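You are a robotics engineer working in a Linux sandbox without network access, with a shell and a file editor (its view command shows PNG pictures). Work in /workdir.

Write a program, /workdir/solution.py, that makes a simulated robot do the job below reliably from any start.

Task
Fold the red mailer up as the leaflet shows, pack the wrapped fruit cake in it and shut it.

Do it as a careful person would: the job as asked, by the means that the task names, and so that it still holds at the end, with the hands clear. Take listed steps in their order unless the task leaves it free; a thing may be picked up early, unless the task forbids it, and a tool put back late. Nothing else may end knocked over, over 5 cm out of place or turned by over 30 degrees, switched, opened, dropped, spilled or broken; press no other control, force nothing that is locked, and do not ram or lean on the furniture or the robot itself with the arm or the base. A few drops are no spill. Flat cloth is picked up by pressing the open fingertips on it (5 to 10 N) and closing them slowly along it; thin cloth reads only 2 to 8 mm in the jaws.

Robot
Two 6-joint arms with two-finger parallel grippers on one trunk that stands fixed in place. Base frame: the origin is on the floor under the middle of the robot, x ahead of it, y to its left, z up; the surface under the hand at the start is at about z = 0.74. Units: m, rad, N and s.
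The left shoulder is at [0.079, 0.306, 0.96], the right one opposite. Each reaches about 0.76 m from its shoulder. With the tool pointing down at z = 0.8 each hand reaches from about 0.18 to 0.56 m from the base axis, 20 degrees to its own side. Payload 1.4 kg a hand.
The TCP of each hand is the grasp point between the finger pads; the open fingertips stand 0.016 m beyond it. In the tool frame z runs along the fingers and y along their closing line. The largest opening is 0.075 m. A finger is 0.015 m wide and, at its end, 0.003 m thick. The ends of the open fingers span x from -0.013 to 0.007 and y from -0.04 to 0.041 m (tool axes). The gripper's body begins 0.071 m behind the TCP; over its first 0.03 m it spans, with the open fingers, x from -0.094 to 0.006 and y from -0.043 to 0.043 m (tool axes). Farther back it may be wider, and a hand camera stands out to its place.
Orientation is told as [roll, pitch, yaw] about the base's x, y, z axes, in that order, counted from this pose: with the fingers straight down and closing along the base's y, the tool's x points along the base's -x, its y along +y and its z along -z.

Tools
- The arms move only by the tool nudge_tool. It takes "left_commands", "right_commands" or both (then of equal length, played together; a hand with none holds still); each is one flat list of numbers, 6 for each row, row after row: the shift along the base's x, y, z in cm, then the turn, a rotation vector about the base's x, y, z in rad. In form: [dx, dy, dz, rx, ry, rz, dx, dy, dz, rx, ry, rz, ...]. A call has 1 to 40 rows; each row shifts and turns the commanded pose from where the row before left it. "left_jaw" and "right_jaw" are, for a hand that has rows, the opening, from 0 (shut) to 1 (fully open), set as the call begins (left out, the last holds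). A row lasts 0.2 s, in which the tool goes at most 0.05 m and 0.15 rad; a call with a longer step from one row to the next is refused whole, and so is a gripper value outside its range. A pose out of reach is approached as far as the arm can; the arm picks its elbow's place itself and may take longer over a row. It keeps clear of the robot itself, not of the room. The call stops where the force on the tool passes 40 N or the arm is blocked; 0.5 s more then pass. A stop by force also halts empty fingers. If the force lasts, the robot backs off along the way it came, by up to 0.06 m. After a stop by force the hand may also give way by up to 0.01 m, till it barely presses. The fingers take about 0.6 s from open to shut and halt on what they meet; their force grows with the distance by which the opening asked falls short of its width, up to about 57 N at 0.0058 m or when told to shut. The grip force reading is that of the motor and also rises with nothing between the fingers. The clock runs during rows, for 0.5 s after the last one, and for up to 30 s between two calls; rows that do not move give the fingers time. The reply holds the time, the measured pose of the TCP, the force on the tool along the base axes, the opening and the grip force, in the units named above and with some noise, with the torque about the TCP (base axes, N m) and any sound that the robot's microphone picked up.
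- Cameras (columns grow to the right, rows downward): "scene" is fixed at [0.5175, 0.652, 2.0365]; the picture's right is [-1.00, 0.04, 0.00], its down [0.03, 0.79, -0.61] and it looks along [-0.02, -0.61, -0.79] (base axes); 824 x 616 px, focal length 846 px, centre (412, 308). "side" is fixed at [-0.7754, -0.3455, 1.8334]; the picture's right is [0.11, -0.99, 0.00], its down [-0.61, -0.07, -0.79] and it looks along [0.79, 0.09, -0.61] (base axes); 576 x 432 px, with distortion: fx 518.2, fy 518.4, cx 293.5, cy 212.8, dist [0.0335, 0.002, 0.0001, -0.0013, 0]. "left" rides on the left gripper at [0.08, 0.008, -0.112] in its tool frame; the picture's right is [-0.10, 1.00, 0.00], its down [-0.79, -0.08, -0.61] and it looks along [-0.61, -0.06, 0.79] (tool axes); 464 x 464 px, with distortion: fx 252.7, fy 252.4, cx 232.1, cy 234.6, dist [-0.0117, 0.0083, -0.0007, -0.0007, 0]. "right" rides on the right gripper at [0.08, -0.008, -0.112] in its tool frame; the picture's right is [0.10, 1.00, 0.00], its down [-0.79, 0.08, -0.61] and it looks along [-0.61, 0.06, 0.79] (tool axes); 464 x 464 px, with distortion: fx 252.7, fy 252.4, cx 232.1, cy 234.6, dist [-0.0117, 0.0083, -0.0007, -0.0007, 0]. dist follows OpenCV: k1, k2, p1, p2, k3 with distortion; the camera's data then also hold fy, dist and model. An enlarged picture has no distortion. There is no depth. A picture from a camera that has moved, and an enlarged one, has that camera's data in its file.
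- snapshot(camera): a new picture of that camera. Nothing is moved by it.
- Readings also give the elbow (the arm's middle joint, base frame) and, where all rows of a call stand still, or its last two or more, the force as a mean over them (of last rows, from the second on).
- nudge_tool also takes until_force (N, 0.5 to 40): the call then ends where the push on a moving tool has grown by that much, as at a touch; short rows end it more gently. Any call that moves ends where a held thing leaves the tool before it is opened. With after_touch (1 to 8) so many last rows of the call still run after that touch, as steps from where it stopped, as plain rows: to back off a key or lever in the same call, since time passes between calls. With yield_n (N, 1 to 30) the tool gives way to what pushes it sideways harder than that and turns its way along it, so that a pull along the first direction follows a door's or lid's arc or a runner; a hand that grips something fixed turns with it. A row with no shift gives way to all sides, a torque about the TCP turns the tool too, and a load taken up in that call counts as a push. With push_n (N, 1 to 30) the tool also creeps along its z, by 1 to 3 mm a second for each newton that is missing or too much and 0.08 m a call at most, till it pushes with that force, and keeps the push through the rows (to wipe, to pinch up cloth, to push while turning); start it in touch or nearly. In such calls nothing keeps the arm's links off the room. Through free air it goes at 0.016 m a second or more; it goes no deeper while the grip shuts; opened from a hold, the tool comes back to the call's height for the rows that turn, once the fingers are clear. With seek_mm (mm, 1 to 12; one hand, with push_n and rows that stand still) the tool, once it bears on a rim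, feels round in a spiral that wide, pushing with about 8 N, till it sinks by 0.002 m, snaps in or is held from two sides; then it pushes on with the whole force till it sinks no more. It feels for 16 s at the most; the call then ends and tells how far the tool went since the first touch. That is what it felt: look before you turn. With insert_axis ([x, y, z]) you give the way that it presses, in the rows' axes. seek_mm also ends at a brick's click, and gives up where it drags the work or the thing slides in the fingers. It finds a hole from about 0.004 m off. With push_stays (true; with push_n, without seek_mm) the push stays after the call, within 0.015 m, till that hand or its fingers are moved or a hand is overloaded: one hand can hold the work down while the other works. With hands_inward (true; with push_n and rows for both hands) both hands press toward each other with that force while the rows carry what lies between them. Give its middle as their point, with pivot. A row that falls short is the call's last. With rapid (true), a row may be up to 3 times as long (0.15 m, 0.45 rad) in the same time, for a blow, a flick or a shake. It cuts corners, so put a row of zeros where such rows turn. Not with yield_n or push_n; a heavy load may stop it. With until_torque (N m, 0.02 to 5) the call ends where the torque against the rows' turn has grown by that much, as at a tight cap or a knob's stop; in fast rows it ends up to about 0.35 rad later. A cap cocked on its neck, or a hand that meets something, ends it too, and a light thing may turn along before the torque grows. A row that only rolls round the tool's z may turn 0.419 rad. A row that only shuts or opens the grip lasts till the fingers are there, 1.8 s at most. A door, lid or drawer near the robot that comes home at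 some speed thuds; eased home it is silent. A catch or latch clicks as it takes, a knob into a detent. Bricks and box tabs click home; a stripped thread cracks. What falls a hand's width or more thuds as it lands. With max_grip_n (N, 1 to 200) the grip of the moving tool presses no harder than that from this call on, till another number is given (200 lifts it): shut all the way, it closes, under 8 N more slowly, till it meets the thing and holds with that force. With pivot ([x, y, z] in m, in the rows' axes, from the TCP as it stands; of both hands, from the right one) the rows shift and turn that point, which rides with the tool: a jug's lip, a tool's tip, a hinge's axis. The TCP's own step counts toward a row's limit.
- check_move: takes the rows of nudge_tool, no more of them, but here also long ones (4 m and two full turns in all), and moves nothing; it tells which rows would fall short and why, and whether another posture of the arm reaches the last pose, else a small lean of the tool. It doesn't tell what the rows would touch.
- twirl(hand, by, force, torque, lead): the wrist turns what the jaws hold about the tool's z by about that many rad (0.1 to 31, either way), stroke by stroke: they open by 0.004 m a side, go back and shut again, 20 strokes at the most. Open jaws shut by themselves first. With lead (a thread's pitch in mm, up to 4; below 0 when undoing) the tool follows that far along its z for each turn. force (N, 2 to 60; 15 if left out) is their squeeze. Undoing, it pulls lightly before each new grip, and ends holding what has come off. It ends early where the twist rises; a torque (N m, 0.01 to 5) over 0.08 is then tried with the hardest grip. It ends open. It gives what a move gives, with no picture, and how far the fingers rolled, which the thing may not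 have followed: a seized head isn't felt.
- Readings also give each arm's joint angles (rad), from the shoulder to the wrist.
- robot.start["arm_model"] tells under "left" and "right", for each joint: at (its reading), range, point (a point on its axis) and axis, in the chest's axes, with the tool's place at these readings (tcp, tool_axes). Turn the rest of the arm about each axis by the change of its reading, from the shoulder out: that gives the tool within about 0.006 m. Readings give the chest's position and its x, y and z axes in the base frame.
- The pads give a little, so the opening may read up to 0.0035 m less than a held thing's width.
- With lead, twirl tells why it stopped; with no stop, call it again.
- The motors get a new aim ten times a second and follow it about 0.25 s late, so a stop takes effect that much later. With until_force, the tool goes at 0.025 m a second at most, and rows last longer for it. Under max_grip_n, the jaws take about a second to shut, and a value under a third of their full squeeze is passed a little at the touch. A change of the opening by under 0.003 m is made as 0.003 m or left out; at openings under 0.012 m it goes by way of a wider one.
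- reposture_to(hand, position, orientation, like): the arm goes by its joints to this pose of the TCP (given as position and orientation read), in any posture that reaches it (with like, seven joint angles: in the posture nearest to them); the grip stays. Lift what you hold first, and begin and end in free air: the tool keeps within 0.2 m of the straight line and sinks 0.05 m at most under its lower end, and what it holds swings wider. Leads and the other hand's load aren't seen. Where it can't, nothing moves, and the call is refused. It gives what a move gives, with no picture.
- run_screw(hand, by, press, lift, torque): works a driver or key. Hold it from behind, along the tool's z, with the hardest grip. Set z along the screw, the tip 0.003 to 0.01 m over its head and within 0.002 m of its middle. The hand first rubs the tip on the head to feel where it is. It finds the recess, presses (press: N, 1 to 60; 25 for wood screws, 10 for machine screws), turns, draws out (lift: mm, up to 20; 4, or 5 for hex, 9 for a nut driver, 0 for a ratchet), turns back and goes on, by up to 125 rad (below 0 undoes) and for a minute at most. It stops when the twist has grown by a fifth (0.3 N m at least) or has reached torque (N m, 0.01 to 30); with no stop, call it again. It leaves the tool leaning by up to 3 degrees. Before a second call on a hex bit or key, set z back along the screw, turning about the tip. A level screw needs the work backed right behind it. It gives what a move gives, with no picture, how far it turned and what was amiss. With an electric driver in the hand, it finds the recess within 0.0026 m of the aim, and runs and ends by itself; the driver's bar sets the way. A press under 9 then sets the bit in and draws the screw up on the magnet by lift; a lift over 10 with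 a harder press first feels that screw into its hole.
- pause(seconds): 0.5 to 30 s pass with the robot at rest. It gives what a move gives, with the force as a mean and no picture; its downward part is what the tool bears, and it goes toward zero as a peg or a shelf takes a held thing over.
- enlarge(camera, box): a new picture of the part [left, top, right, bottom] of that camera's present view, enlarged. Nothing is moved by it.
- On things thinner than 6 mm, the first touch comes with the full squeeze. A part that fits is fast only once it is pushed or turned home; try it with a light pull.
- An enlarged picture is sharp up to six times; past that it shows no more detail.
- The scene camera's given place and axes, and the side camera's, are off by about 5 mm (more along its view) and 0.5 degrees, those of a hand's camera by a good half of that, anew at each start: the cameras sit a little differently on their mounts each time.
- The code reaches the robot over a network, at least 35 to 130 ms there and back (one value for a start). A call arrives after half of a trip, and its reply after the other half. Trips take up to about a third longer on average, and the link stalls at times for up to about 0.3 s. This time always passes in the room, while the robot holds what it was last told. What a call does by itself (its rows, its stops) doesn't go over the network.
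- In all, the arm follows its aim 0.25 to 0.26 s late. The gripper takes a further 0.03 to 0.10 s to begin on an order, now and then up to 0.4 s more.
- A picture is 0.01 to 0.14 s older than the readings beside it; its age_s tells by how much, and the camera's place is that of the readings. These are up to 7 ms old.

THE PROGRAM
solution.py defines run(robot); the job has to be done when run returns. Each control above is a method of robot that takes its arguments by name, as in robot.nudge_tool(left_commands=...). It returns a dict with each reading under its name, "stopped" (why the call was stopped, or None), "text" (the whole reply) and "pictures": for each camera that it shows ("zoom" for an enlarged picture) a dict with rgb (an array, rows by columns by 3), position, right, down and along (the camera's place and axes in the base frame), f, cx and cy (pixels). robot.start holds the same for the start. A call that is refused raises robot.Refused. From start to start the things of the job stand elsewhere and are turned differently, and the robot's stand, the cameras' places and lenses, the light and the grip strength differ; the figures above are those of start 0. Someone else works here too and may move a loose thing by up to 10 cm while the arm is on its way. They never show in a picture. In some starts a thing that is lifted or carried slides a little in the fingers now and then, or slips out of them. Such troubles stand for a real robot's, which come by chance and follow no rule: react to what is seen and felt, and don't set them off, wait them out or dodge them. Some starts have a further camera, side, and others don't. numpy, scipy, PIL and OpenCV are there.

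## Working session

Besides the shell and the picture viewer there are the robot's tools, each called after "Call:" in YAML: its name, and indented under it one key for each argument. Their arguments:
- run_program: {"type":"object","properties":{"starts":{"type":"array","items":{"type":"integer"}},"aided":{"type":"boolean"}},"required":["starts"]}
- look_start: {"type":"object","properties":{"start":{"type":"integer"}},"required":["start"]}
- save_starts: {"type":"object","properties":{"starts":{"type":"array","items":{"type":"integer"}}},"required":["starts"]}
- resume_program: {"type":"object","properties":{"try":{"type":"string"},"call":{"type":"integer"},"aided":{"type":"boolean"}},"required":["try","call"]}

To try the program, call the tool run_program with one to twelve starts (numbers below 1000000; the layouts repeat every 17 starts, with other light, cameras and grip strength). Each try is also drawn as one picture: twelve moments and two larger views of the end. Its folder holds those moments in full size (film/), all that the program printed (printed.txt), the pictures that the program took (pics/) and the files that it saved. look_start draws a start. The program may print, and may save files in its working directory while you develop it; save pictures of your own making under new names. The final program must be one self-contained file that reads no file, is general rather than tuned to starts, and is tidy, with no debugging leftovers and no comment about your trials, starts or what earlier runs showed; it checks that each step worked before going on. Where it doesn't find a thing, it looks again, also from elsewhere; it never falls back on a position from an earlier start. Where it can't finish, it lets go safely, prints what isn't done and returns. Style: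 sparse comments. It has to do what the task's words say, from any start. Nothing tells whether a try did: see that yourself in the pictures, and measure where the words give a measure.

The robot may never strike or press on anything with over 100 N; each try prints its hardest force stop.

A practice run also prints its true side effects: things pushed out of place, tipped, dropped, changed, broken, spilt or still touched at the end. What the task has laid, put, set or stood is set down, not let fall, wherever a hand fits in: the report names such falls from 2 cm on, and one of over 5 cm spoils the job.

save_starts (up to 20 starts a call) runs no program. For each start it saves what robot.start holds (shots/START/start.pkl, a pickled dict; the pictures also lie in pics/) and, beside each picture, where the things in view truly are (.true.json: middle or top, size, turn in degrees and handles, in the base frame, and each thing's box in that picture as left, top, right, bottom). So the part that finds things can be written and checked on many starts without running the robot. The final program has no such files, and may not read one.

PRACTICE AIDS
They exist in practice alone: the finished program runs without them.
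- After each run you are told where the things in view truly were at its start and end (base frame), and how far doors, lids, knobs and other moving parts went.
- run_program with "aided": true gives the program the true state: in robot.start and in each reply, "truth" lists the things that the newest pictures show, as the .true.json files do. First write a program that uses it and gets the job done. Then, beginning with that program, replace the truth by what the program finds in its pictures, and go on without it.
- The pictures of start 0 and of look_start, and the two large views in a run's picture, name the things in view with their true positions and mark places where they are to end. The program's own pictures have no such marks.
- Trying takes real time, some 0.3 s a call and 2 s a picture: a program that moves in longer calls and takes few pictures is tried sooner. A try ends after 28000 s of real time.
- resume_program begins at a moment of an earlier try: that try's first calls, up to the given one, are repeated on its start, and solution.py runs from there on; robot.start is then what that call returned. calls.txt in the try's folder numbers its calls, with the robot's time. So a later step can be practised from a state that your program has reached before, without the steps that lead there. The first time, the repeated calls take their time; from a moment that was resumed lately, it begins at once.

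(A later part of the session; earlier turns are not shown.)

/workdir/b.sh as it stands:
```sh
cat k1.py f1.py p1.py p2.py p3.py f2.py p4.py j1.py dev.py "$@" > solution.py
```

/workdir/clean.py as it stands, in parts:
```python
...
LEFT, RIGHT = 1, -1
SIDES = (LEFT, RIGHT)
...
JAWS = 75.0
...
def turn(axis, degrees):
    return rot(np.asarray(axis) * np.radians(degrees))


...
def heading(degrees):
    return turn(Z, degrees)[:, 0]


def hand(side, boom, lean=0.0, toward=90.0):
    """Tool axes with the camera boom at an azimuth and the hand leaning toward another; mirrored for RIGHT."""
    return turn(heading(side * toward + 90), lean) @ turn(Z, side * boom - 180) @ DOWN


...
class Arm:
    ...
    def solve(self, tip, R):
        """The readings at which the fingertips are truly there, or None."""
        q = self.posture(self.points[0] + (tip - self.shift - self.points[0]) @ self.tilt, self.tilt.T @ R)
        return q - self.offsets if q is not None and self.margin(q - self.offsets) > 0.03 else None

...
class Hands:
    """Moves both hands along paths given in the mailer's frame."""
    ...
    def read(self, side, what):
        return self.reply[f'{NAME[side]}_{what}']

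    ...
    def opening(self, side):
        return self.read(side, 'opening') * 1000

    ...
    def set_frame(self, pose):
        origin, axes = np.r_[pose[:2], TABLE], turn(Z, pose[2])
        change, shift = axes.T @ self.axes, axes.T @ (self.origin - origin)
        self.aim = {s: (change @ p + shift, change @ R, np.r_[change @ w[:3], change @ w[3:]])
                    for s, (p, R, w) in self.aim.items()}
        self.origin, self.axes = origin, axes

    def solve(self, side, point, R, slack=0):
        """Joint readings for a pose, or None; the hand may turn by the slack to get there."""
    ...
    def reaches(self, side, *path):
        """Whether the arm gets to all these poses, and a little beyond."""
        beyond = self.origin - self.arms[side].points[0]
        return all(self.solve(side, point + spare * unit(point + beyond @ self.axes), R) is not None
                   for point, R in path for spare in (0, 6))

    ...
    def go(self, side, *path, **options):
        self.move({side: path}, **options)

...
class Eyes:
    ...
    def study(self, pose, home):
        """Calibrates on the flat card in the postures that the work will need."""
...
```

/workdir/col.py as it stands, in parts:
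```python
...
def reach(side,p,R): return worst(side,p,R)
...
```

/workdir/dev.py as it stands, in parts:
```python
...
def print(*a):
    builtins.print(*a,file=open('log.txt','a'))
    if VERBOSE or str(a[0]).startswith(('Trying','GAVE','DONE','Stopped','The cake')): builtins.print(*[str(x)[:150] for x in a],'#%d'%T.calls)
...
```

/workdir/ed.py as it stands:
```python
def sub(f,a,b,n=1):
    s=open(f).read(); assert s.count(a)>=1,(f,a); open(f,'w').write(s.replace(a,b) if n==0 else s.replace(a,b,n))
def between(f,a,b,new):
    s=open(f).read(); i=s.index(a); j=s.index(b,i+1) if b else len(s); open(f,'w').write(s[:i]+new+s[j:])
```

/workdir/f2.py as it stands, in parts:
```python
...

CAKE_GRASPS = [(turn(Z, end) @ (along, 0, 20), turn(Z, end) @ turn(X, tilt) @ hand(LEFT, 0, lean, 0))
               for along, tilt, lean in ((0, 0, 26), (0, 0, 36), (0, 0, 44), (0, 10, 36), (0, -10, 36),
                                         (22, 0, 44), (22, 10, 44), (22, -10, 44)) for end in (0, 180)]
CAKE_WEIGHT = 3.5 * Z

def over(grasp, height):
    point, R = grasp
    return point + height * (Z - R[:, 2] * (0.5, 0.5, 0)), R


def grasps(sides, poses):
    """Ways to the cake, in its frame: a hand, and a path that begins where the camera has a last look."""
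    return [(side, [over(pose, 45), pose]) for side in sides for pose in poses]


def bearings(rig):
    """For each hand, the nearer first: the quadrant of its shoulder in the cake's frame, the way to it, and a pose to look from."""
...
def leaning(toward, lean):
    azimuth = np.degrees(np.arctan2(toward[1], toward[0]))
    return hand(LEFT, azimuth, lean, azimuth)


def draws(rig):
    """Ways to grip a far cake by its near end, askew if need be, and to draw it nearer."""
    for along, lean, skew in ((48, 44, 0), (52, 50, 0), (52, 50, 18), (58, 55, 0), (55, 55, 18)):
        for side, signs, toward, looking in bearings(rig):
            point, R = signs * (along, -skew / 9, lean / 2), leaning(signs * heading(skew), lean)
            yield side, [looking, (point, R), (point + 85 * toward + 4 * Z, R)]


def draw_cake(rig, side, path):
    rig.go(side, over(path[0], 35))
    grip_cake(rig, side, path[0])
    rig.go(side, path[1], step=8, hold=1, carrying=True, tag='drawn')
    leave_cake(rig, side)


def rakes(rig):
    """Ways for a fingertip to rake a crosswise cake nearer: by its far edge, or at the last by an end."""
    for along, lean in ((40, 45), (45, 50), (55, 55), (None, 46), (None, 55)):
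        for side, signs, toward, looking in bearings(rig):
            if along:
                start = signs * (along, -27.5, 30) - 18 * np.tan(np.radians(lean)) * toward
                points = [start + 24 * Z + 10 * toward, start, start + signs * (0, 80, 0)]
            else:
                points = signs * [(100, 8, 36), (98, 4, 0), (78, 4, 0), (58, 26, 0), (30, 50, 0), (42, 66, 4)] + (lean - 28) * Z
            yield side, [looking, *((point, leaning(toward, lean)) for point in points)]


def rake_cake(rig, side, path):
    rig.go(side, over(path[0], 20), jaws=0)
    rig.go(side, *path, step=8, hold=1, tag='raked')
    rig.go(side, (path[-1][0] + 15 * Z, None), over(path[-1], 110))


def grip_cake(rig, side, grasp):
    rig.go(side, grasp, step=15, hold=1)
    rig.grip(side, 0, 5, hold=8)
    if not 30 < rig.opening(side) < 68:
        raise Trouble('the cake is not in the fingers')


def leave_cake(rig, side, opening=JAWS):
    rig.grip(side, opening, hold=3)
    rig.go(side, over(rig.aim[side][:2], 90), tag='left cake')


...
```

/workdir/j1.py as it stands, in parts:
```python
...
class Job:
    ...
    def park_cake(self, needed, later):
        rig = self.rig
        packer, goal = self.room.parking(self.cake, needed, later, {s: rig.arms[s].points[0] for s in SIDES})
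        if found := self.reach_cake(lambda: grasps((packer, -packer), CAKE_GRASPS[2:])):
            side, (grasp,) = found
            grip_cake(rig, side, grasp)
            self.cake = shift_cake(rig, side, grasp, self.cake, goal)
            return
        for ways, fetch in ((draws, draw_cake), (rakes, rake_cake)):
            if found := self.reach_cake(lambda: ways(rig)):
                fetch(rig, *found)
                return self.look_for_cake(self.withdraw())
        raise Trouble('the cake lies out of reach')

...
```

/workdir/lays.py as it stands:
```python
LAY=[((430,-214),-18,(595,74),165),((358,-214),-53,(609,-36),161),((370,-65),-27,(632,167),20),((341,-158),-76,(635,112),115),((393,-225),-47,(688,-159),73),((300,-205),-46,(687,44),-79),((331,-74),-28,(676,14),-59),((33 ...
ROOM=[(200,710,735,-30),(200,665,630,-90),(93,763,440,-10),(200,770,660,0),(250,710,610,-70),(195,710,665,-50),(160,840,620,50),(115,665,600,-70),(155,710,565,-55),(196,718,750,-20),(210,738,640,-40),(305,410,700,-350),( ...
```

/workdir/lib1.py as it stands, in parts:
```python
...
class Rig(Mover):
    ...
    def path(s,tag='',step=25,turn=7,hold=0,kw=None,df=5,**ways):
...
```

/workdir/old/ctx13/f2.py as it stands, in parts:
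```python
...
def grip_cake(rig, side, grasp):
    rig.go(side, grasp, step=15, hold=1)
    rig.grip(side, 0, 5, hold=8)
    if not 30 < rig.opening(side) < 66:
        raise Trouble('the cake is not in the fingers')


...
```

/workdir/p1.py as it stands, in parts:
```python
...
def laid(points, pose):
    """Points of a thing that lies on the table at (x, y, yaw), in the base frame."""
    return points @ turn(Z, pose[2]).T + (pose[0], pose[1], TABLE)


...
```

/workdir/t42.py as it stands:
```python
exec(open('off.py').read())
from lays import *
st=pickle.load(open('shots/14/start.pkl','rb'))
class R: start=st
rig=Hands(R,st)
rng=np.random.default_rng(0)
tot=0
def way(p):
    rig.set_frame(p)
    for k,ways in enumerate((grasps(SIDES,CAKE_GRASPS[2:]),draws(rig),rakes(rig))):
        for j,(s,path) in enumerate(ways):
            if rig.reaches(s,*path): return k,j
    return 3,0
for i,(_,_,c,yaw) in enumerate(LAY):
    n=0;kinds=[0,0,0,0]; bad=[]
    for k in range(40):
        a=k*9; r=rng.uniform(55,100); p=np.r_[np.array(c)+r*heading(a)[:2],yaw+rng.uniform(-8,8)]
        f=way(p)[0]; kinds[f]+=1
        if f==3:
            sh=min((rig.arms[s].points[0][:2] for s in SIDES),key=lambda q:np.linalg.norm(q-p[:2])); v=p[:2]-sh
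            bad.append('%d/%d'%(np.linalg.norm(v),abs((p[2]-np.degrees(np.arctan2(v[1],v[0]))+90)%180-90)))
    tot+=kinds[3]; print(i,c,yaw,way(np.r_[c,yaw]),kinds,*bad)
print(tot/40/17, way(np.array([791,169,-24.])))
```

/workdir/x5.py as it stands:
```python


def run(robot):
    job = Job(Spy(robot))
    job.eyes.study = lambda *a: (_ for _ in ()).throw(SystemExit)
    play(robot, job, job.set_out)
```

```bash
cd /workdir && for r in 31 5 30; do echo "== $r"; cut -c1-230 runs/083_start$r/log.txt | head -48; done; echo == 4; cut -c1-230 runs/083_start4/log.txt | head -32
```

```text
== 31
cal 4/6 [376.7 -13.6 -23.0] true [388. -13. -22.] rms 0.82
cal 8/10 [373.3 -11.2 -22.0] true [388. -13. -22.] rms 0.77
   cake [727 205 -23][-3.2 -0.2 0.3]
room -45.0 140 [374 15 -26] [431 69 2] [431 69 2]
> park_cake #30 t47
   cake [727 206 -23][-3.4 1.0 -0.1]
   shifted l[-86 47 34] e[2 -2 2] F[3 0 -3] w55.0 box[-240 -339 1]/0 cake[-57 54 20]/5
   left cake l[-116 38 108] e[0 0 -2] F[1 2 1] w75.0 cake[-58 57 21]/0
look #53 bad 0.000 [373 -11 -22] err [-0.4 -0.1 0.1]
   cake [690 277 -2][-5.6 -4.1 -0.2]
> slide #53 t85
   touch l[451 180 1] e[0 -1 1] F[-1 0 1] w0.0
   press l[452 181 -1] e[1 -1 -3] F[-1 0 9] w0.0
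   touch r[509 -195 2] e[0 0 1] F[-2 0 0] w0.0
   press r[508 -194 -1] e[-1 1 -3] F[4 2 11] w0.0
   dragged l[464 206 -1] e[-1 4 -3] F[-3 -3 7] w0.0 r[492 -174 -2] e[-4 4 -4] F[4 -2 12] w0.0 box[371 12 -26]/0
look #75 bad 0.000 [371 13 -25] err [-0.2 0.8 0.7]
   cake [690 280 -2][-5.2 -2.0 0.1]
memory 454
== 5
cal 2/6 [312.2 -196.8 -45.7] true [ 300. -205.  -46.] rms 0.44
cal 8/12 [309.6 -188.8 -44.5] true [ 300. -205.  -46.] rms 1.93
   cake [681 77 102][-9.1 6.6 -0.2]
room -42.5 203 [377 -54 -26] [392 -48 0] [392 -48 0]
> park_cake #30 t48
   cake [684 77 102][-6.1 6.7 -0.0]
   TROUBLE drawn stopped in row 4 (left hand): the held thing left the tool; the commanded pose is now the measured one l[65 18 28] e[0 0 0] F[0 0 0] w57.6 box[-178 423 -147]/0 cake[-5 5 -173]/0
Trying again: stopped in row 4 (left hand): the held thing left the tool; the commanded pose is now the measured one
look #55 bad 0.000 [309 -190 -44] err [-0.3 -1.1 0.1]
   cake [679 73 110][-1.4 2.1 0.8]
> park_cake #55 t88
   cake [673 78 110][-6.7 6.7 0.8]
   cake [674 77 110][-5.9 6.3 0.4]
   drawn l[104 67 27] e[2 -1 -2] F[-1 -2 -1] w55.0 cake[40 59 180]/0
   left cake l[137 69 117] e[0 1 -2] F[0 -1 0] w75.0
   cake [601 99 109][-2.3 4.4 -0.4]
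look #85 bad 0.000 [309 -190 -44] err [-0.3 -1.3 0.2]
   cake [602 98 110][-1.6 2.8 0.0]
> park_cake #85 t131
   cake [598 95 110][-4.9 0.4 0.5]
   cake [598 94 110][-5.1 -0.4 0.4]
   shifted l[25 -70 33] e[0 1 1] F[-2 -3 -4] w55.0 cake[21 -74 -125]/1
   left cake l[39 -50 110] e[-1 -1 0] F[-1 -2 0] w75.0 cake[21 -73 -125]/0
look #110 bad 0.000 [309 -190 -44] err [-0.4 -1.2 0.2]
   cake None
> slide #110 t171
   touch l[455 -40 5] e[0 1 3] F[-2 1 4] w0.0
   press l[453 -40 3] e[-1 1 -1] F[-1 2 14] w0.0
   touch r[366 -412 3] e[1 0 2] F[0 1 4] w0.0
   press r[367 -411 2] e[2 1 -1] F[1 -1 13] w0.0
   dragged l[470 134 0] e[2 1 -3] F[1 -5 9] w0.0 r[506 -241 1] e[6 7 -1] F[1 -2 11] w0.0 box[361 -82 -25]/0
look #132 bad 0.000 [359 -83 -24] err [-2.4 -0.3 0.6]
   cake [653 141 164][-6.8 2.0 0.0]
memory 454
== 30
cal 3/6 [457.8 -34.8 -73.1] true [450. -54. -75.] rms 0.31
cal 8/11 [462.1 -31.5 -71.7] true [450. -54. -75.] rms 1.65
   cake [557 283 -59][1.7 1.3 -0.8]
room -41.5 113 [374 84 -26] [392 6 0] [392 6 0]
> park_cake #30 t49
   cake [555 281 -59][-0.9 -0.0 -1.1]
   shifted l[-37 75 33] e[-1 0 1] F[-1 -1 -2] w55.0 box[220 -241 -13]/0 cake[-36 75 64]/1
   left cake l[-47 51 110] e[0 0 0] F[1 2 0] w75.0 cake[-37 73 65]/0
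look #53 bad 0.000 [462 -31 -72] err [0.1 0.2 0.1]
   cake [597 356 6][-0.8 5.2 -0.3]
> slide #53 t86
   touch l[660 34 6] e[0 0 2] F[0 1 2] w0.0
   press l[660 35 2] e[1 0 -4] F[0 1 10] w0.0
   touch r[409 -253 1] e[0 1 1] F[1 0 0] w0.0
   press r[409 -252 -1] e[0 2 -3] F[-2 0 4] w0.0
   dragged l[464 276 1] e[-1 5 -5] F[5 -3 5] w0.0 r[492 -104 0] e[-5 5 -2] F[-2 -4 9] w0.0 box[446 51 -52]/0
look #75 bad 0.000 [445 53 -52] err [-1.0 2.0 -0.2]
   cake [597 352 6][-0.1 0.8 -0.6]
> slide #75 t122
   touch l[608 181 3] e[-1 0 1] F[0 1 2] w0.0
   press l[607 183 0] e[-2 2 -4] F[-2 0 14] w0.0
   touch r[471 -173 2] e[0 2 1] F[1 1 0] w0.0
   press r[471 -172 -1] e[0 3 -3] F[-1 -1 8] w0.0
   dragged l[470 268 1] e[4 -3 -3] F[5 -4 9] w0.0 r[491 -103 0] e[-6 6 -2] F[-1 -2 12] w0.0 box[395 80 -33]/0
look #97 bad 0.000 [392 82 -33] err [-1.2 2.4 -0.0]
   cake [598 351 6][0.2 0.5 -0.6]
> slide #97 t156
   touch l[505 257 2] e[0 0 1] F[-1 0 4] w0.0
   press l[504 257 0] e[-1 0 -3] F[1 1 11] w0.0
   touch r[492 -123 2] e[0 2 2] F[-1 0 0] w0.0
   press r[490 -123 -1] e[-2 1 -3] F[0 0 11] w0.0
   dragged l[475 270 0] e[9 -1 -3] F[5 -2 12] w0.0 r[492 -107 0] e[-5 3 -2] F[-2 -4 10] w0.0 box[383 83 -30]/0
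look #119 bad 0.000 [382 86 -29] err [-0.7 2.8 -0.3]
   cake [597 352 6][-0.1 0.7 -0.4]
memory 458
== 4
cal 4/6 [391.5 -219.5 -46.6] true [ 393. -225.  -47.] rms 0.48
cal 8/10 [394.9 -224.4 -47.3] true [ 393. -225.  -47.] rms 0.75
   cake [690 -158 73][0.2 2.3 0.2]
room -45.0 253 [377 -141 -26] [416 -108 2] [416 -108 2]
> park_cake #30 t50
   cake [696 -161 73][5.5 -1.1 0.2]
   cake [696 -161 73][5.5 -1.3 0.4]
   TROUBLE drawn stopped in row 3 (right hand): the held thing left the tool; the commanded pose is now the measured one r[-60 17 26] e[0 0 0] F[0 0 -1] w59.8 box[-148 270 -120]/0 cake[-3 14 -6]/0
Trying again: stopped in row 3 (right hand): the held thing left the tool; the commanded pose is now the measured one
look #57 bad 0.000 [395 -225 -47] err [0.6 -0.4 0.0]
   cake [681 -159 67][-0.3 0.9 0.3]
> park_cake #57 t93
   cake [685 -156 67][4.2 3.8 0.4]
   cake [686 -156 67][4.7 4.2 0.2]
   TROUBLE shifted stopped in row 4 (right hand): the held thing left the tool; the commanded pose is now the measured one r[8 8 43] e[0 0 0] F[2 -3 -2] w45.7 cake[-3 2 0]/0
Trying again: stopped in row 4 (right hand): the held thing left the tool; the commanded pose is now the measured one
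look #83 bad 0.000 [395 -225 -47] err [0.4 -1.0 0.0]
   cake [693 -160 64][-0.6 0.5 -0.3]
> park_cake #83 t136
   cake [697 -157 65][3.4 3.7 -0.0]
   cake [698 -156 64][4.4 4.5 -0.4]
   TROUBLE shifted stopped in row 3 (right hand): the held thing left the tool; the commanded pose is now the measured one r[0 8 38] e[0 0 0] F[-1 0 1] w56.2 cake[1 9 -3]/0
Trying again: stopped in row 3 (right hand): the held thing left the tool; the commanded pose is now the measured one
look #109 bad 0.000 [395 -225 -47] err [0.4 -0.8 0.1] Lw=5(0)
   cake [690 -152 62][-0.4 0.4 0.3]
> park_cake #109 t178
   cake [695 -149 62][4.3 3.2 0.7]
   cake [696 -148 62][5.8 4.3 0.3]
   TROUBLE shifted stopped in row 4 (right hand): the held thing left the tool; the commanded pose is now the measured one r[4 14 38] e[0 0 0] F[-1 -1 0] w56.2 cake[7 14 -4]/0
Trying again: stopped in row 4 (right hand): the held thing left the tool; the commanded pose is now the measured one
look #135 bad 0.000 [395 -225 -47] err [0.3 -0.9 0.0]
   cake [687 -135 58][-0.4 0.0 0.4]
```

```bash
cd /workdir && cut -c1-230 runs/083_start4/log.txt | sed -n 33,80p; grep -h -B3 -A3 "left the tool" runs/07[6-9]*/log.txt runs/080*/log.txt | cut -c1-220 | head -60; grep -h "shifted" runs/07[6-9]*/log.txt runs/080*/log.txt | grep -v TROUBLE | cut -c1-140
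```

```text
> park_cake #135 t220
   cake [692 -132 58][5.0 3.1 0.6]
   cake [692 -131 59][4.6 3.5 0.8]
   TROUBLE shifted stopped in row 3 (right hand): the held thing left the tool; the commanded pose is now the measured one r[-4 10 35] e[0 0 0] F[0 0 0] w56.5 cake[5 10 -3]/0
Trying again: stopped in row 3 (right hand): the held thing left the tool; the commanded pose is now the measured one
look #161 bad 0.000 [395 -225 -47] err [0.2 -1.1 0.0] Lw=5(0)
   cake [685 -122 55][-1.3 -0.2 -0.4]
> park_cake #161 t263
   cake [690 -119 56][3.5 2.8 0.4]
   cake [692 -120 55][5.4 1.9 -0.6]
   TROUBLE shifted stopped in row 3 (right hand): the held thing left the tool; the commanded pose is now the measured one r[-10 13 31] e[0 0 0] F[1 -1 -1] w57.2 cake[6 13 -4]/1
Trying again: stopped in row 3 (right hand): the held thing left the tool; the commanded pose is now the measured one
look #187 bad 0.000 [395 -225 -47] err [0.4 -0.7 0.0]
   cake [684 -108 51][-0.4 0.1 0.3]
> park_cake #187 t305
   cake [689 -104 52][4.1 3.9 1.2]
   cake [689 -105 52][4.1 3.3 0.9]
   shifted r[72 184 33] e[0 -1 1] F[-3 0 -2] w55.1 cake[81 170 -54]/7
   left cake r[55 210 107] e[1 0 -3] F[5 -2 0] w74.9 cake[82 171 -54]/0
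look #212 bad 0.000 [395 -225 -47] err [0.1 -0.8 0.1] Lw=5(0)
   cake [606 67 -4][0.7 1.0 -1.7]
> slide #212 t350
   touch l[548 -86 8] e[1 -2 4] F[0 1 4] w0.0
   press l[548 -83 3] e[0 1 -2] F[-3 3 18] w0.0
   touch r[361 -384 3] e[0 0 2] F[-1 0 5] w0.0
   press r[361 -384 2] e[0 0 -1] F[2 1 13] w0.0
   dragged l[472 45 3] e[4 -1 -2] F[3 -5 7] w0.0 r[397 -295 2] e[-6 7 -1] F[-1 -1 14] w0.0 box[384 -157 -31]/0
look #234 bad 0.000 [384 -158 -31] err [0.2 -0.4 0.0]
   cake [603 66 -2][-2.3 0.2 0.5]
> slide #234 t386
   touch l[493 21 4] e[0 1 3] F[1 0 6] w0.0
   press l[491 21 2] e[-1 1 -1] F[-1 0 15] w0.0
   touch r[491 -362 4] e[3 -1 3] F[2 0 4] w0.0
   press r[491 -361 1] e[2 0 -1] F[2 2 15] w0.0
   dragged l[480 39 2] e[12 -7 -1] F[4 -4 13] w0.0 r[497 -336 2] e[-3 -2 -1] F[1 -4 13] w0.0 box[381 -147 -29]/0 cake[605 69 -4]/0
look #256 bad 0.000 [380 -147 -29] err [0.7 -0.1 0.5]
   cake [604 69 -4][-1.7 0.2 -0.1]
memory 458
room -45.5 154 [371 -9 -28] [395 3 0] [395 3 0]
> park_cake #30 t48
   cake [613 95 86][0.8 -3.3 -0.1]
   TROUBLE shifted stopped in row 3 (left hand): the held thing left the tool; the commanded pose is now the measured one l[12 -5 36] e[0 0 0] F[0 1 0] w56.4 box[-280 281 -128]/0 cake[11 -2 -173]/0
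Trying again: stopped in row 3 (left hand): the held thing left the tool; the commanded pose is now the measured one
--
> park_cake #109 t157
   cake [620 0 110][3.4 -4.5 0.3]
   cake [623 -2 110][6.3 -6.5 0.6]
   TROUBLE shifted stopped in row 7 (left hand): the held thing left the tool; the commanded pose is now the measured one l[-43 25 41] e[0 0 0] F[0 1 1] w28.6 box[137 245 -165]/0 cake[-9 17 -174]/0
Trying again: stopped in row 7 (left hand): the held thing left the tool; the commanded pose is now the measured one
look #134 bad 0.000 [347 42 -54] err [0.8 -0.1 0.2]
   cake [611 -15 118][-0.4 1.8 0.7]
> park_cake #134 t196
--
> park_cake #30 t49
   cake [673 57 -63][1.4 -1.7 -0.4]
   cake [675 56 -63][3.4 -2.5 -0.6]
   TROUBLE shifted stopped in row 4 (left hand): the held thing left the tool; the commanded pose is now the measured one l[-37 3 37] e[0 0 0] F[1 -1 0] w56.2 box[28 -374 -10]/0 cake[-16 4 -177]/0
Trying again: stopped in row 4 (left hand): the held thing left the tool; the commanded pose is now the measured one
look #56 bad 0.002 [357 -142 -73] err [1.0 -1.6 -0.1]
   cake [670 63 -59][-1.4 -8.5 1.0]
> park_cake #56 t87
   shifted l[13 162 34] e[-1 1 2] F[-4 0 -3] w55.0 box[-86 -321 -3]/0 cake[14 161 -172]/1
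   shifted l[-151 55 30] e[-2 -1 -2] F[1 1 -4] w55.1 box[129 -366 20]/0 cake[-154 48 -128]/1
   shifted l[68 -249 34] e[-4 0 2] F[-5 2 -3] w55.1 cake[64 -245 158]/0
   shifted l[126 -133 32] e[0 1 0] F[-2 -1 -3] w55.0 cake[109 -138 -138]/1
   shifted l[-146 60 31] e[-1 -2 -1] F[2 2 -4] w55.1 box[130 -365 20]/0 cake[-148 53 -128]/1
   shifted l[91 84 34] e[0 1 2] F[-3 -4 -3] w55.1 box[217 -241 -13]/0 cake[89 82 54]/0
   shifted r[78 161 34] e[0 3 2] F[4 -1 -3] w55.1 box[-245 116 -92]/0 cake[75 162 -43]/1
   shifted l[24 59 34] e[0 -1 2] F[-2 -2 -2] w54.9 box[152 -423 42]/0 cake[18 57 40]/1
   shifted l[13 161 34] e[-1 -1 2] F[-5 -1 -3] w55.0 box[-86 -321 -3]/0 cake[13 159 -172]/1
   shifted l[-198 0 31] e[-2 -2 -1] F[1 2 -4] w55.1 box[129 -365 20]/0 cake[-200 -5 -128]/1
   shifted l[138 -253 36] e[4 -2 4] F[1 0 -2] w55.1 cake[131 -249 156]/1 Rfe=-9 Lfe=-10
   shifted l[-73 95 35] e[0 -1 3] F[-3 -1 -2] w55.0 cake[-67 99 -138]/1
   shifted r[-119 127 33] e[1 1 1] F[3 0 -2] w55.0 cake[-106 135 -159]/1
   shifted l[88 78 35] e[1 1 3] F[-2 -2 -2] w55.1 box[215 -240 -13]/0 cake[83 75 54]/1
   shifted l[-63 131 33] e[-1 -1 1] F[-1 0 -4] w55.1 cake[-69 130 21]/1
   shifted r[77 158 33] e[-1 1 1] F[3 -1 -3] w55.1 cake[75 160 -43]/1
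   shifted l[83 127 35] e[0 0 3] F[-5 1 -3] w55.1 cake[78 126 -14]/0
   shifted r[157 -275 34] e[0 -1 2] F[3 1 -4] w55.3 box[-190 -196 -69]/0 cake[151 -276 -164]/1
   shifted r[5 -3 33] e[-1 0 1] F[-2 -1 -2] w55.3 cake[0 -3 177]/0
   shifted r[4 2 35] e[0 -1 3] F[-4 0 -3] w55.0 cake[-1 2 -179]/0
   shifted r[3 1 35] e[-1 -1 3] F[-2 0 -3] w55.0 cake[-1 0 -180]/0
   shifted r[2 1 35] e[-2 -1 3] F[-1 0 -3] w55.0 cake[-2 0 -179]/0
   shifted r[1 0 35] e[-2 0 3] F[0 0 -4] w55.3
   shifted r[3 1 35] e[-2 0 3] F[-2 0 -2] w55.0 cake[-1 1 180]/0
   shifted l[-37 185 29] e[-4 -1 -3] F[1 0 -5] w55.0 box[-177 -252 -34]/0 cake[-33 184 -174]/2
   shifted l[-10 62 30] e[-2 0 -2] F[2 0 -4] w55.0 box[-321 -229 -21]/0 cake[-13 62 -15]/1
   shifted l[99 -139 38] e[0 5 6] F[-4 0 -2] w57.0 box[29 -390 -14]/0 cake[111 -127 -145]/2
   shifted r[149 -193 33] e[-1 -1 1] F[-4 -1 -2] w55.5 cake[138 -193 -159]/2
   shifted l[-146 190 32] e[-1 -3 0] F[2 -1 -3] w55.1 cake[-126 193 21]/7
   shifted l[-104 28 35] e[0 0 3] F[1 0 -1] w56.1 box[283 -281 52]/0 cake[-103 28 81]/0
   shifted l[23 58 34] e[-1 -1 2] F[4 2 -3] w54.9 box[153 -423 42]/0 cake[16 58 40]/1
   shifted l[24 61 33] e[-1 0 1] F[-3 -3 -3] w55.0 box[134 -332 6]/0 cake[24 61 -135]/0
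   shifted l[140 -132 33] e[0 2 1] F[-1 3 -2] w55.2 box[-130 246 -130]/0 cake[136 -130 -106]/1
   shifted l[-35 189 30] e[-2 1 -2] F[1 0 -4] w55.1 box[-182 -249 -34]/0 cake[-34 187 -174]/1
   shifted l[-11 22 31] e[-1 0 -1] F[2 3 -4] w54.9 box[120 -383 -11]/0 cake[-11 16 -131]/1
   shifted l[-2 110 34] e[-1 -1 2] F[-2 -1 -3] w54.9 cake[-4 110 -170]/1
   shifted r[177 -267 34] e[0 -2 2] F[-2 -1 -4] w55.2 box[-191 -196 -69]/0 cake[167 -268 -164]/1
   shifted l[-46 79 32] e[-2 -2 0] F[-2 -3 -2] w55.0 box[132 -365 20]/0 cake[-47 75 -135]/1
```

```bash
cd /workdir; cat x3.py; cat runs/083_start4/calls.txt | sed -n 56,68p
```

```text
def run(robot):
    global VERBOSE
    job = Job(Spy(robot))
    def test():
        rig, eyes = job.rig, job.eyes
        eyes.survey(); job.pose = eyes.poses[0]; job.look_for_cake(eyes.views); job.withdraw()
        for rep in range(2):
            side, path = job.reach_cake(lambda: grasps([LEFT], CAKE_GRASPS[:4]))
            grip_cake(rig, side, *path); p, R = path[0]
            back = R[:, 2] * (-1, -1, 0); back = unit(back)
            for d, z in ((0, 15), (30, 15), (60, 15), (60, 50), (60, 92), (30, 92), (0, 92), (30, 92), (60, 92), (0, 92), (0, 50), (0, 15)):
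                rig.go(side, (p + d * back + z * Z, R, CAKE_WEIGHT), step=15, carrying=True)
                q = mine(T.cake); c = rig.axes.T @ (np.r_[q[:2], 740 + T.cz] - rig.origin)
                print('  c', rep, d, z, f0(c - rig.tip(side)[0]), 'tilt %d w%.1f g%.1f Fz%.1f' % (T.ctilt, rig.opening(side), rig.read(side, 'grasp_force'), rig.read(side, 'ft_force')[2]), rig.extra())
            rig.go(side, (p, R), step=5, carrying=True); leave_cake(rig, side); job.withdraw()
    def safe():
        try: test()
        except Trouble as e:
            job.rig.wait(1); print('GAVE UP', e, job.rig.reply['text'][-200:], T.cake, T.cz, T.ctilt, job.rig.opening(1))
    play(robot, job, safe)
56 90.0 s snapshot
57 93.0 s nudge_tool
58 97.5 s nudge_tool
59 99.8 s nudge_tool
60 101.4 s nudge_tool
61 101.5 s snapshot
62 103.0 s nudge_tool
63 103.1 s snapshot
64 105.0 s nudge_tool
65 108.6 s nudge_tool
66 110.2 s nudge_tool
67 112.5 s nudge_tool
68 114.1 s nudge_tool
```

```bash
cd /workdir && python3 - <<'E'
from ed import *
between('f2.py','CAKE_GRASPS = [','CAKE_WEIGHT =','''CAKE_GRASPS = [(along * heading(end) + 20 * Z, hand(LEFT, end, lean, end))
               for along, lean in ((0, 26), (0, 36), (0, 44), (22, 44)) for end in (0, 180)]
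''')
between('f2.py','def draws(rig):','def grip_cake(','''def draws(rig):
    """Ways to grip a far cake by its near end and to draw it nearer."""
    for along, lean in ((45, 44), (50, 50), (58, 55)):
        for side, signs, toward, looking in bearings(rig):
            point, R = signs * (along, 0, lean / 2), leaning(signs * X, lean)
            yield side, [looking, (point, R), (point + 80 * toward + 4 * Z, R)]


def draw_cake(rig, side, path):
    rig.go(side, over(path[0], 35))
    grip_cake(rig, side, path[0])
    rig.go(side, path[1], step=8, hold=1, carrying=True, tag='drawn')
    leave_cake(rig, side)


def rakes(rig):
    """Ways for the shut fingers to rake a crosswise cake nearer by its far edge."""
    for along, lean in ((40, 45), (45, 50), (55, 55)):
        for side, signs, toward, looking in bearings(rig):
            start, R = signs * (along, -27.5, 30) - 18 * np.tan(np.radians(lean)) * toward, leaning(toward, lean)
            yield side, [looking, (start + 24 * Z + 10 * toward, R), (start, R), (start + signs * (0, 80, 0), R)]


def swings(rig):
    """Ways for the open fingers to straddle the near end of a slanting cake and to swing it round."""
    for lean in (48, 55):
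        for side, signs, _, looking in bearings(rig):
            start, R = signs * (55, -1, lean / 2), leaning(signs * heading(18), lean)
            yield side, [looking, over((start, R), 28), (start, R), (start + signs * (-8, 55, 0), R)]


def shoves(rig):
    """Ways for the shut fingers to shove the near end of a crosswise cake round, where nothing else is in reach."""
    for lean in (46, 55):
        for side, signs, toward, looking in bearings(rig):
            points = signs * [(100, 8, 36), (98, 4, 0), (78, 4, 0), (58, 26, 0), (30, 50, 0), (42, 66, 4)] + (lean - 28) * Z
            yield side, [looking, *((point, leaning(toward, lean)) for point in points)]


def rake_cake(rig, side, path, jaws=0):
    rig.go(side, over(path[0], 20), jaws=jaws)
    rig.go(side, *path, step=8, hold=1, tag='raked')
    rig.go(side, (path[-1][0] + 20 * Z, None), over(path[-1], 110))


def swing_cake(rig, side, path):
    rake_cake(rig, side, path, JAWS)


FETCHES = (draws, draw_cake), (rakes, rake_cake), (swings, swing_cake), (shoves, rake_cake)


''')
sub('f2.py',"if not 30 < rig.opening(side) < 68:","if not 30 < rig.opening(side) < 66:")
sub('j1.py',"for ways, fetch in ((draws, draw_cake), (rakes, rake_cake)):","for ways, fetch in FETCHES:")
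sub('t42.py',"draws(rig),rakes(rig)))","*(w(rig) for w,_ in FETCHES)))")
sub('t42.py',"return 3,0","return 5,0"); sub('t42.py',"kinds=[0,0,0,0]","kinds=[0]*6"); sub('t42.py',"if f==3:","if f>=4:"); sub('t42.py',"tot+=kinds[3]","tot+=kinds[5]")
E
python3 t42.py
```

```text
0 (595, 74) 165 (0, 0) [40, 0, 0, 0, 0, 0]
1 (609, -36) 161 (0, 2) [34, 6, 0, 0, 0, 0]
2 (632, 167) 20 (0, 1) [36, 4, 0, 0, 0, 0]
3 (635, 112) 115 (0, 2) [24, 10, 6, 0, 0, 0]
4 (688, -159) 73 (2, 0) [11, 2, 13, 2, 12, 0] 722/61 738/54 729/56 704/61 709/55 727/51 685/70 697/70 703/72 716/59 721/57 713/60
5 (687, 44) -79 (2, 4) [6, 6, 11, 0, 15, 2] 736/51 728/67 731/52 722/55 712/59 720/60 707/63 692/59 696/79 703/81 716/71 729/83 735/70 752/72 735/52 768/58 743/61
6 (676, 14) -59 (1, 0) [18, 9, 1, 6, 5, 1] 745/39 718/81 725/85 744/84 760/84 761/34
7 (541, 62) 173 (0, 0) [40, 0, 0, 0, 0, 0]
8 (610, 103) -93 (2, 0) [14, 4, 20, 0, 2, 0] 681/68 673/80
9 (607, 118) -55 (0, 1) [37, 3, 0, 0, 0, 0]
10 (666, 137) 6 (0, 1) [30, 10, 0, 0, 0, 0]
11 (615, 187) 133 (0, 0) [39, 1, 0, 0, 0, 0]
12 (694, 6) -96 (4, 0) [0, 5, 16, 0, 11, 8] 779/73 776/73 744/72 739/69 744/69 731/81 718/73 707/80 693/71 680/80 689/68 697/62 707/56 722/65 733/65 753/64 749/58 755/62 780/61
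13 (561, 253) -61 (0, 1) [40, 0, 0, 0, 0, 0]
14 (745, 204) -23 (1, 0) [19, 15, 0, 0, 0, 6] 767/14 769/14 766/20 779/16 784/18 768/20
15 (598, 229) 130 (0, 0) [40, 0, 0, 0, 0, 0]
16 (535, 40) -85 (0, 1) [33, 5, 2, 0, 0, 0]
0.024999999999999998 (1, 4)
```

```bash
cd /workdir && cat > t44.py <<'E'
exec(open('off.py').read())
from lays import *
st=pickle.load(open('shots/14/start.pkl','rb'))
class R: start=st
rig=Hands(R,st)
def pushed(pose,track,mu=0.8,rad=5,c=47):
    """quasi-static push of the cake by a round finger along a track (base xy)"""
    pose=pose.copy()
    for a,b in zip(track,track[1:]):
        n=int(np.linalg.norm(b-a)/0.7)+1
        for f in np.arange(1,n+1)/n:
            Rz=turn(Z,pose[2])[:2,:2]; p=(a+f*(b-a)-pose[:2])@Rz; v=((b-a)/n)@Rz
            q=np.clip(p,(-71,-23.5),(71,23.5)); d=np.linalg.norm(p-q)
            if d>=rad+4 or d==0: continue
            nrm=(q-p)/d; r=q-4*nrm; t=np.array([-nrm[1],nrm[0]]); pen=rad+4-d
            rp=np.array([-r[1],r[0]]); M=np.eye(2)+np.outer(rp,rp)/c**2
            F=np.linalg.solve(M,pen*nrm+(v@t)*t)
            if abs(F@t)>mu*(F@nrm):
                F=nrm+mu*np.sign(F@t)*t; F*=pen/max(nrm@M@F,0.05)
            pose+=np.r_[Rz@F,np.degrees(rp@F/c**2)]
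    return pose
def way(p):
    rig.set_frame(p)
    for k,ways in enumerate((grasps(SIDES,CAKE_GRASPS[2:]),*(w(rig) for w,_ in FETCHES))):
        for j,(s,path) in enumerate(ways):
            if rig.reaches(s,*path): return k,path
    return 5,0
def dth(p):
    sh=min((rig.arms[s].points[0][:2] for s in SIDES),key=lambda q:np.linalg.norm(q-p[:2])); v=p[:2]-sh
    return '%d/%d'%(np.linalg.norm(v),abs((p[2]-np.degrees(np.arctan2(v[1],v[0]))+90)%180-90))
def fetch(p,mu):
    o=dth(p)
    for _ in range(8):
        k,path=way(p)
        if k in(0,5): return k==0,o
        P=np.array([x[0] for x in path[1:]])
        if k==1: p=p+np.r_[(turn(Z,p[2])@(P[1]-P[0]))[:2],0]
        else:
            if k==2: P=P[1:]-path[-1][1][:,2]*(1,1,0)*7.5/abs(path[-1][1][2,2])
            if k==3: P=P[1:]; P=P+np.sign([P[0,0],P[1,1],0])*(11.6,-35.7,0)
            p=pushed(p,laid(P,p)[:,:2],mu)
        o+=' '+'.drsv'[k]+' '+dth(p)
    return False,o
if __name__=='__main__':
  for mu in (0.6,1.0):
    print(fetch(np.array([694,6,-96.]),mu),fetch(np.array([688,-159,73.]),mu),fetch(np.array([687,44,-79.]),mu),fetch(np.array([610,103,-93.]),mu))
  rng=np.random.default_rng(0); bad=0; N=0
  for i in (4,5,6,8,12):
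    _,_,c,yaw=LAY[i]
    for k in range(20):
        p=np.r_[np.array(c)+rng.uniform(55,100)*heading(k*18)[:2],yaw+rng.uniform(-8,8)]
        ok,o=fetch(p,0.8); bad+=not ok
        if not ok or ' v ' in o: print(i,ok,o)
  print(bad)
E
python3 t44.py
```

```text
(True, '698/71 v 680/88 d 626/36') (True, '643/60 r 610/15') (True, '677/56 r 654/13') (True, '584/73 r 546/28')
(True, '698/71 v 679/87 d 625/35') (True, '643/60 r 609/14') (True, '677/56 r 653/12') (True, '584/73 r 546/28')
4 True 725/58 v 740/23 d 660/23
4 True 728/64 v 739/29 s 742/0 d 662/0
4 True 707/59 v 721/24 d 641/24
4 True 687/61 v 700/26 d 620/26
4 True 696/71 v 703/36 d 623/36
4 True 728/61 v 741/27 s 744/1 d 664/1
5 False 752/61
5 True 741/63 v 753/28 s 756/0 d 676/0
5 True 718/55 v 734/20 d 654/20
5 True 695/60 v 709/25 d 629/25
5 True 705/85 v 696/59 d 645/64
5 True 729/77 v 718/88 v 711/56 d 660/61
5 False 754/85 v 746/59 v 760/24
5 False 774/57
6 False 760/36 v 770/48
6 True 710/78 v 712/43 s 709/14 d 629/14
6 False 740/86
6 False 759/87
8 True 678/76 v 681/41 d 601/41
8 True 678/80 v 678/45 d 598/45
12 False 764/74
12 False 757/67
12 False 746/80
12 True 714/70 v 722/35 s 722/6 d 642/6
12 True 693/78 v 695/43 r 677/1
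12 True 697/58 v 712/23 d 632/23
12 True 728/67 v 737/32 s 739/3 d 659/3
12 True 731/66 v 732/79 s 717/51 d 663/2
12 False 778/64
10
```

```bash
cd /workdir
sh b.sh x5.py
```

```text
(no output)
```

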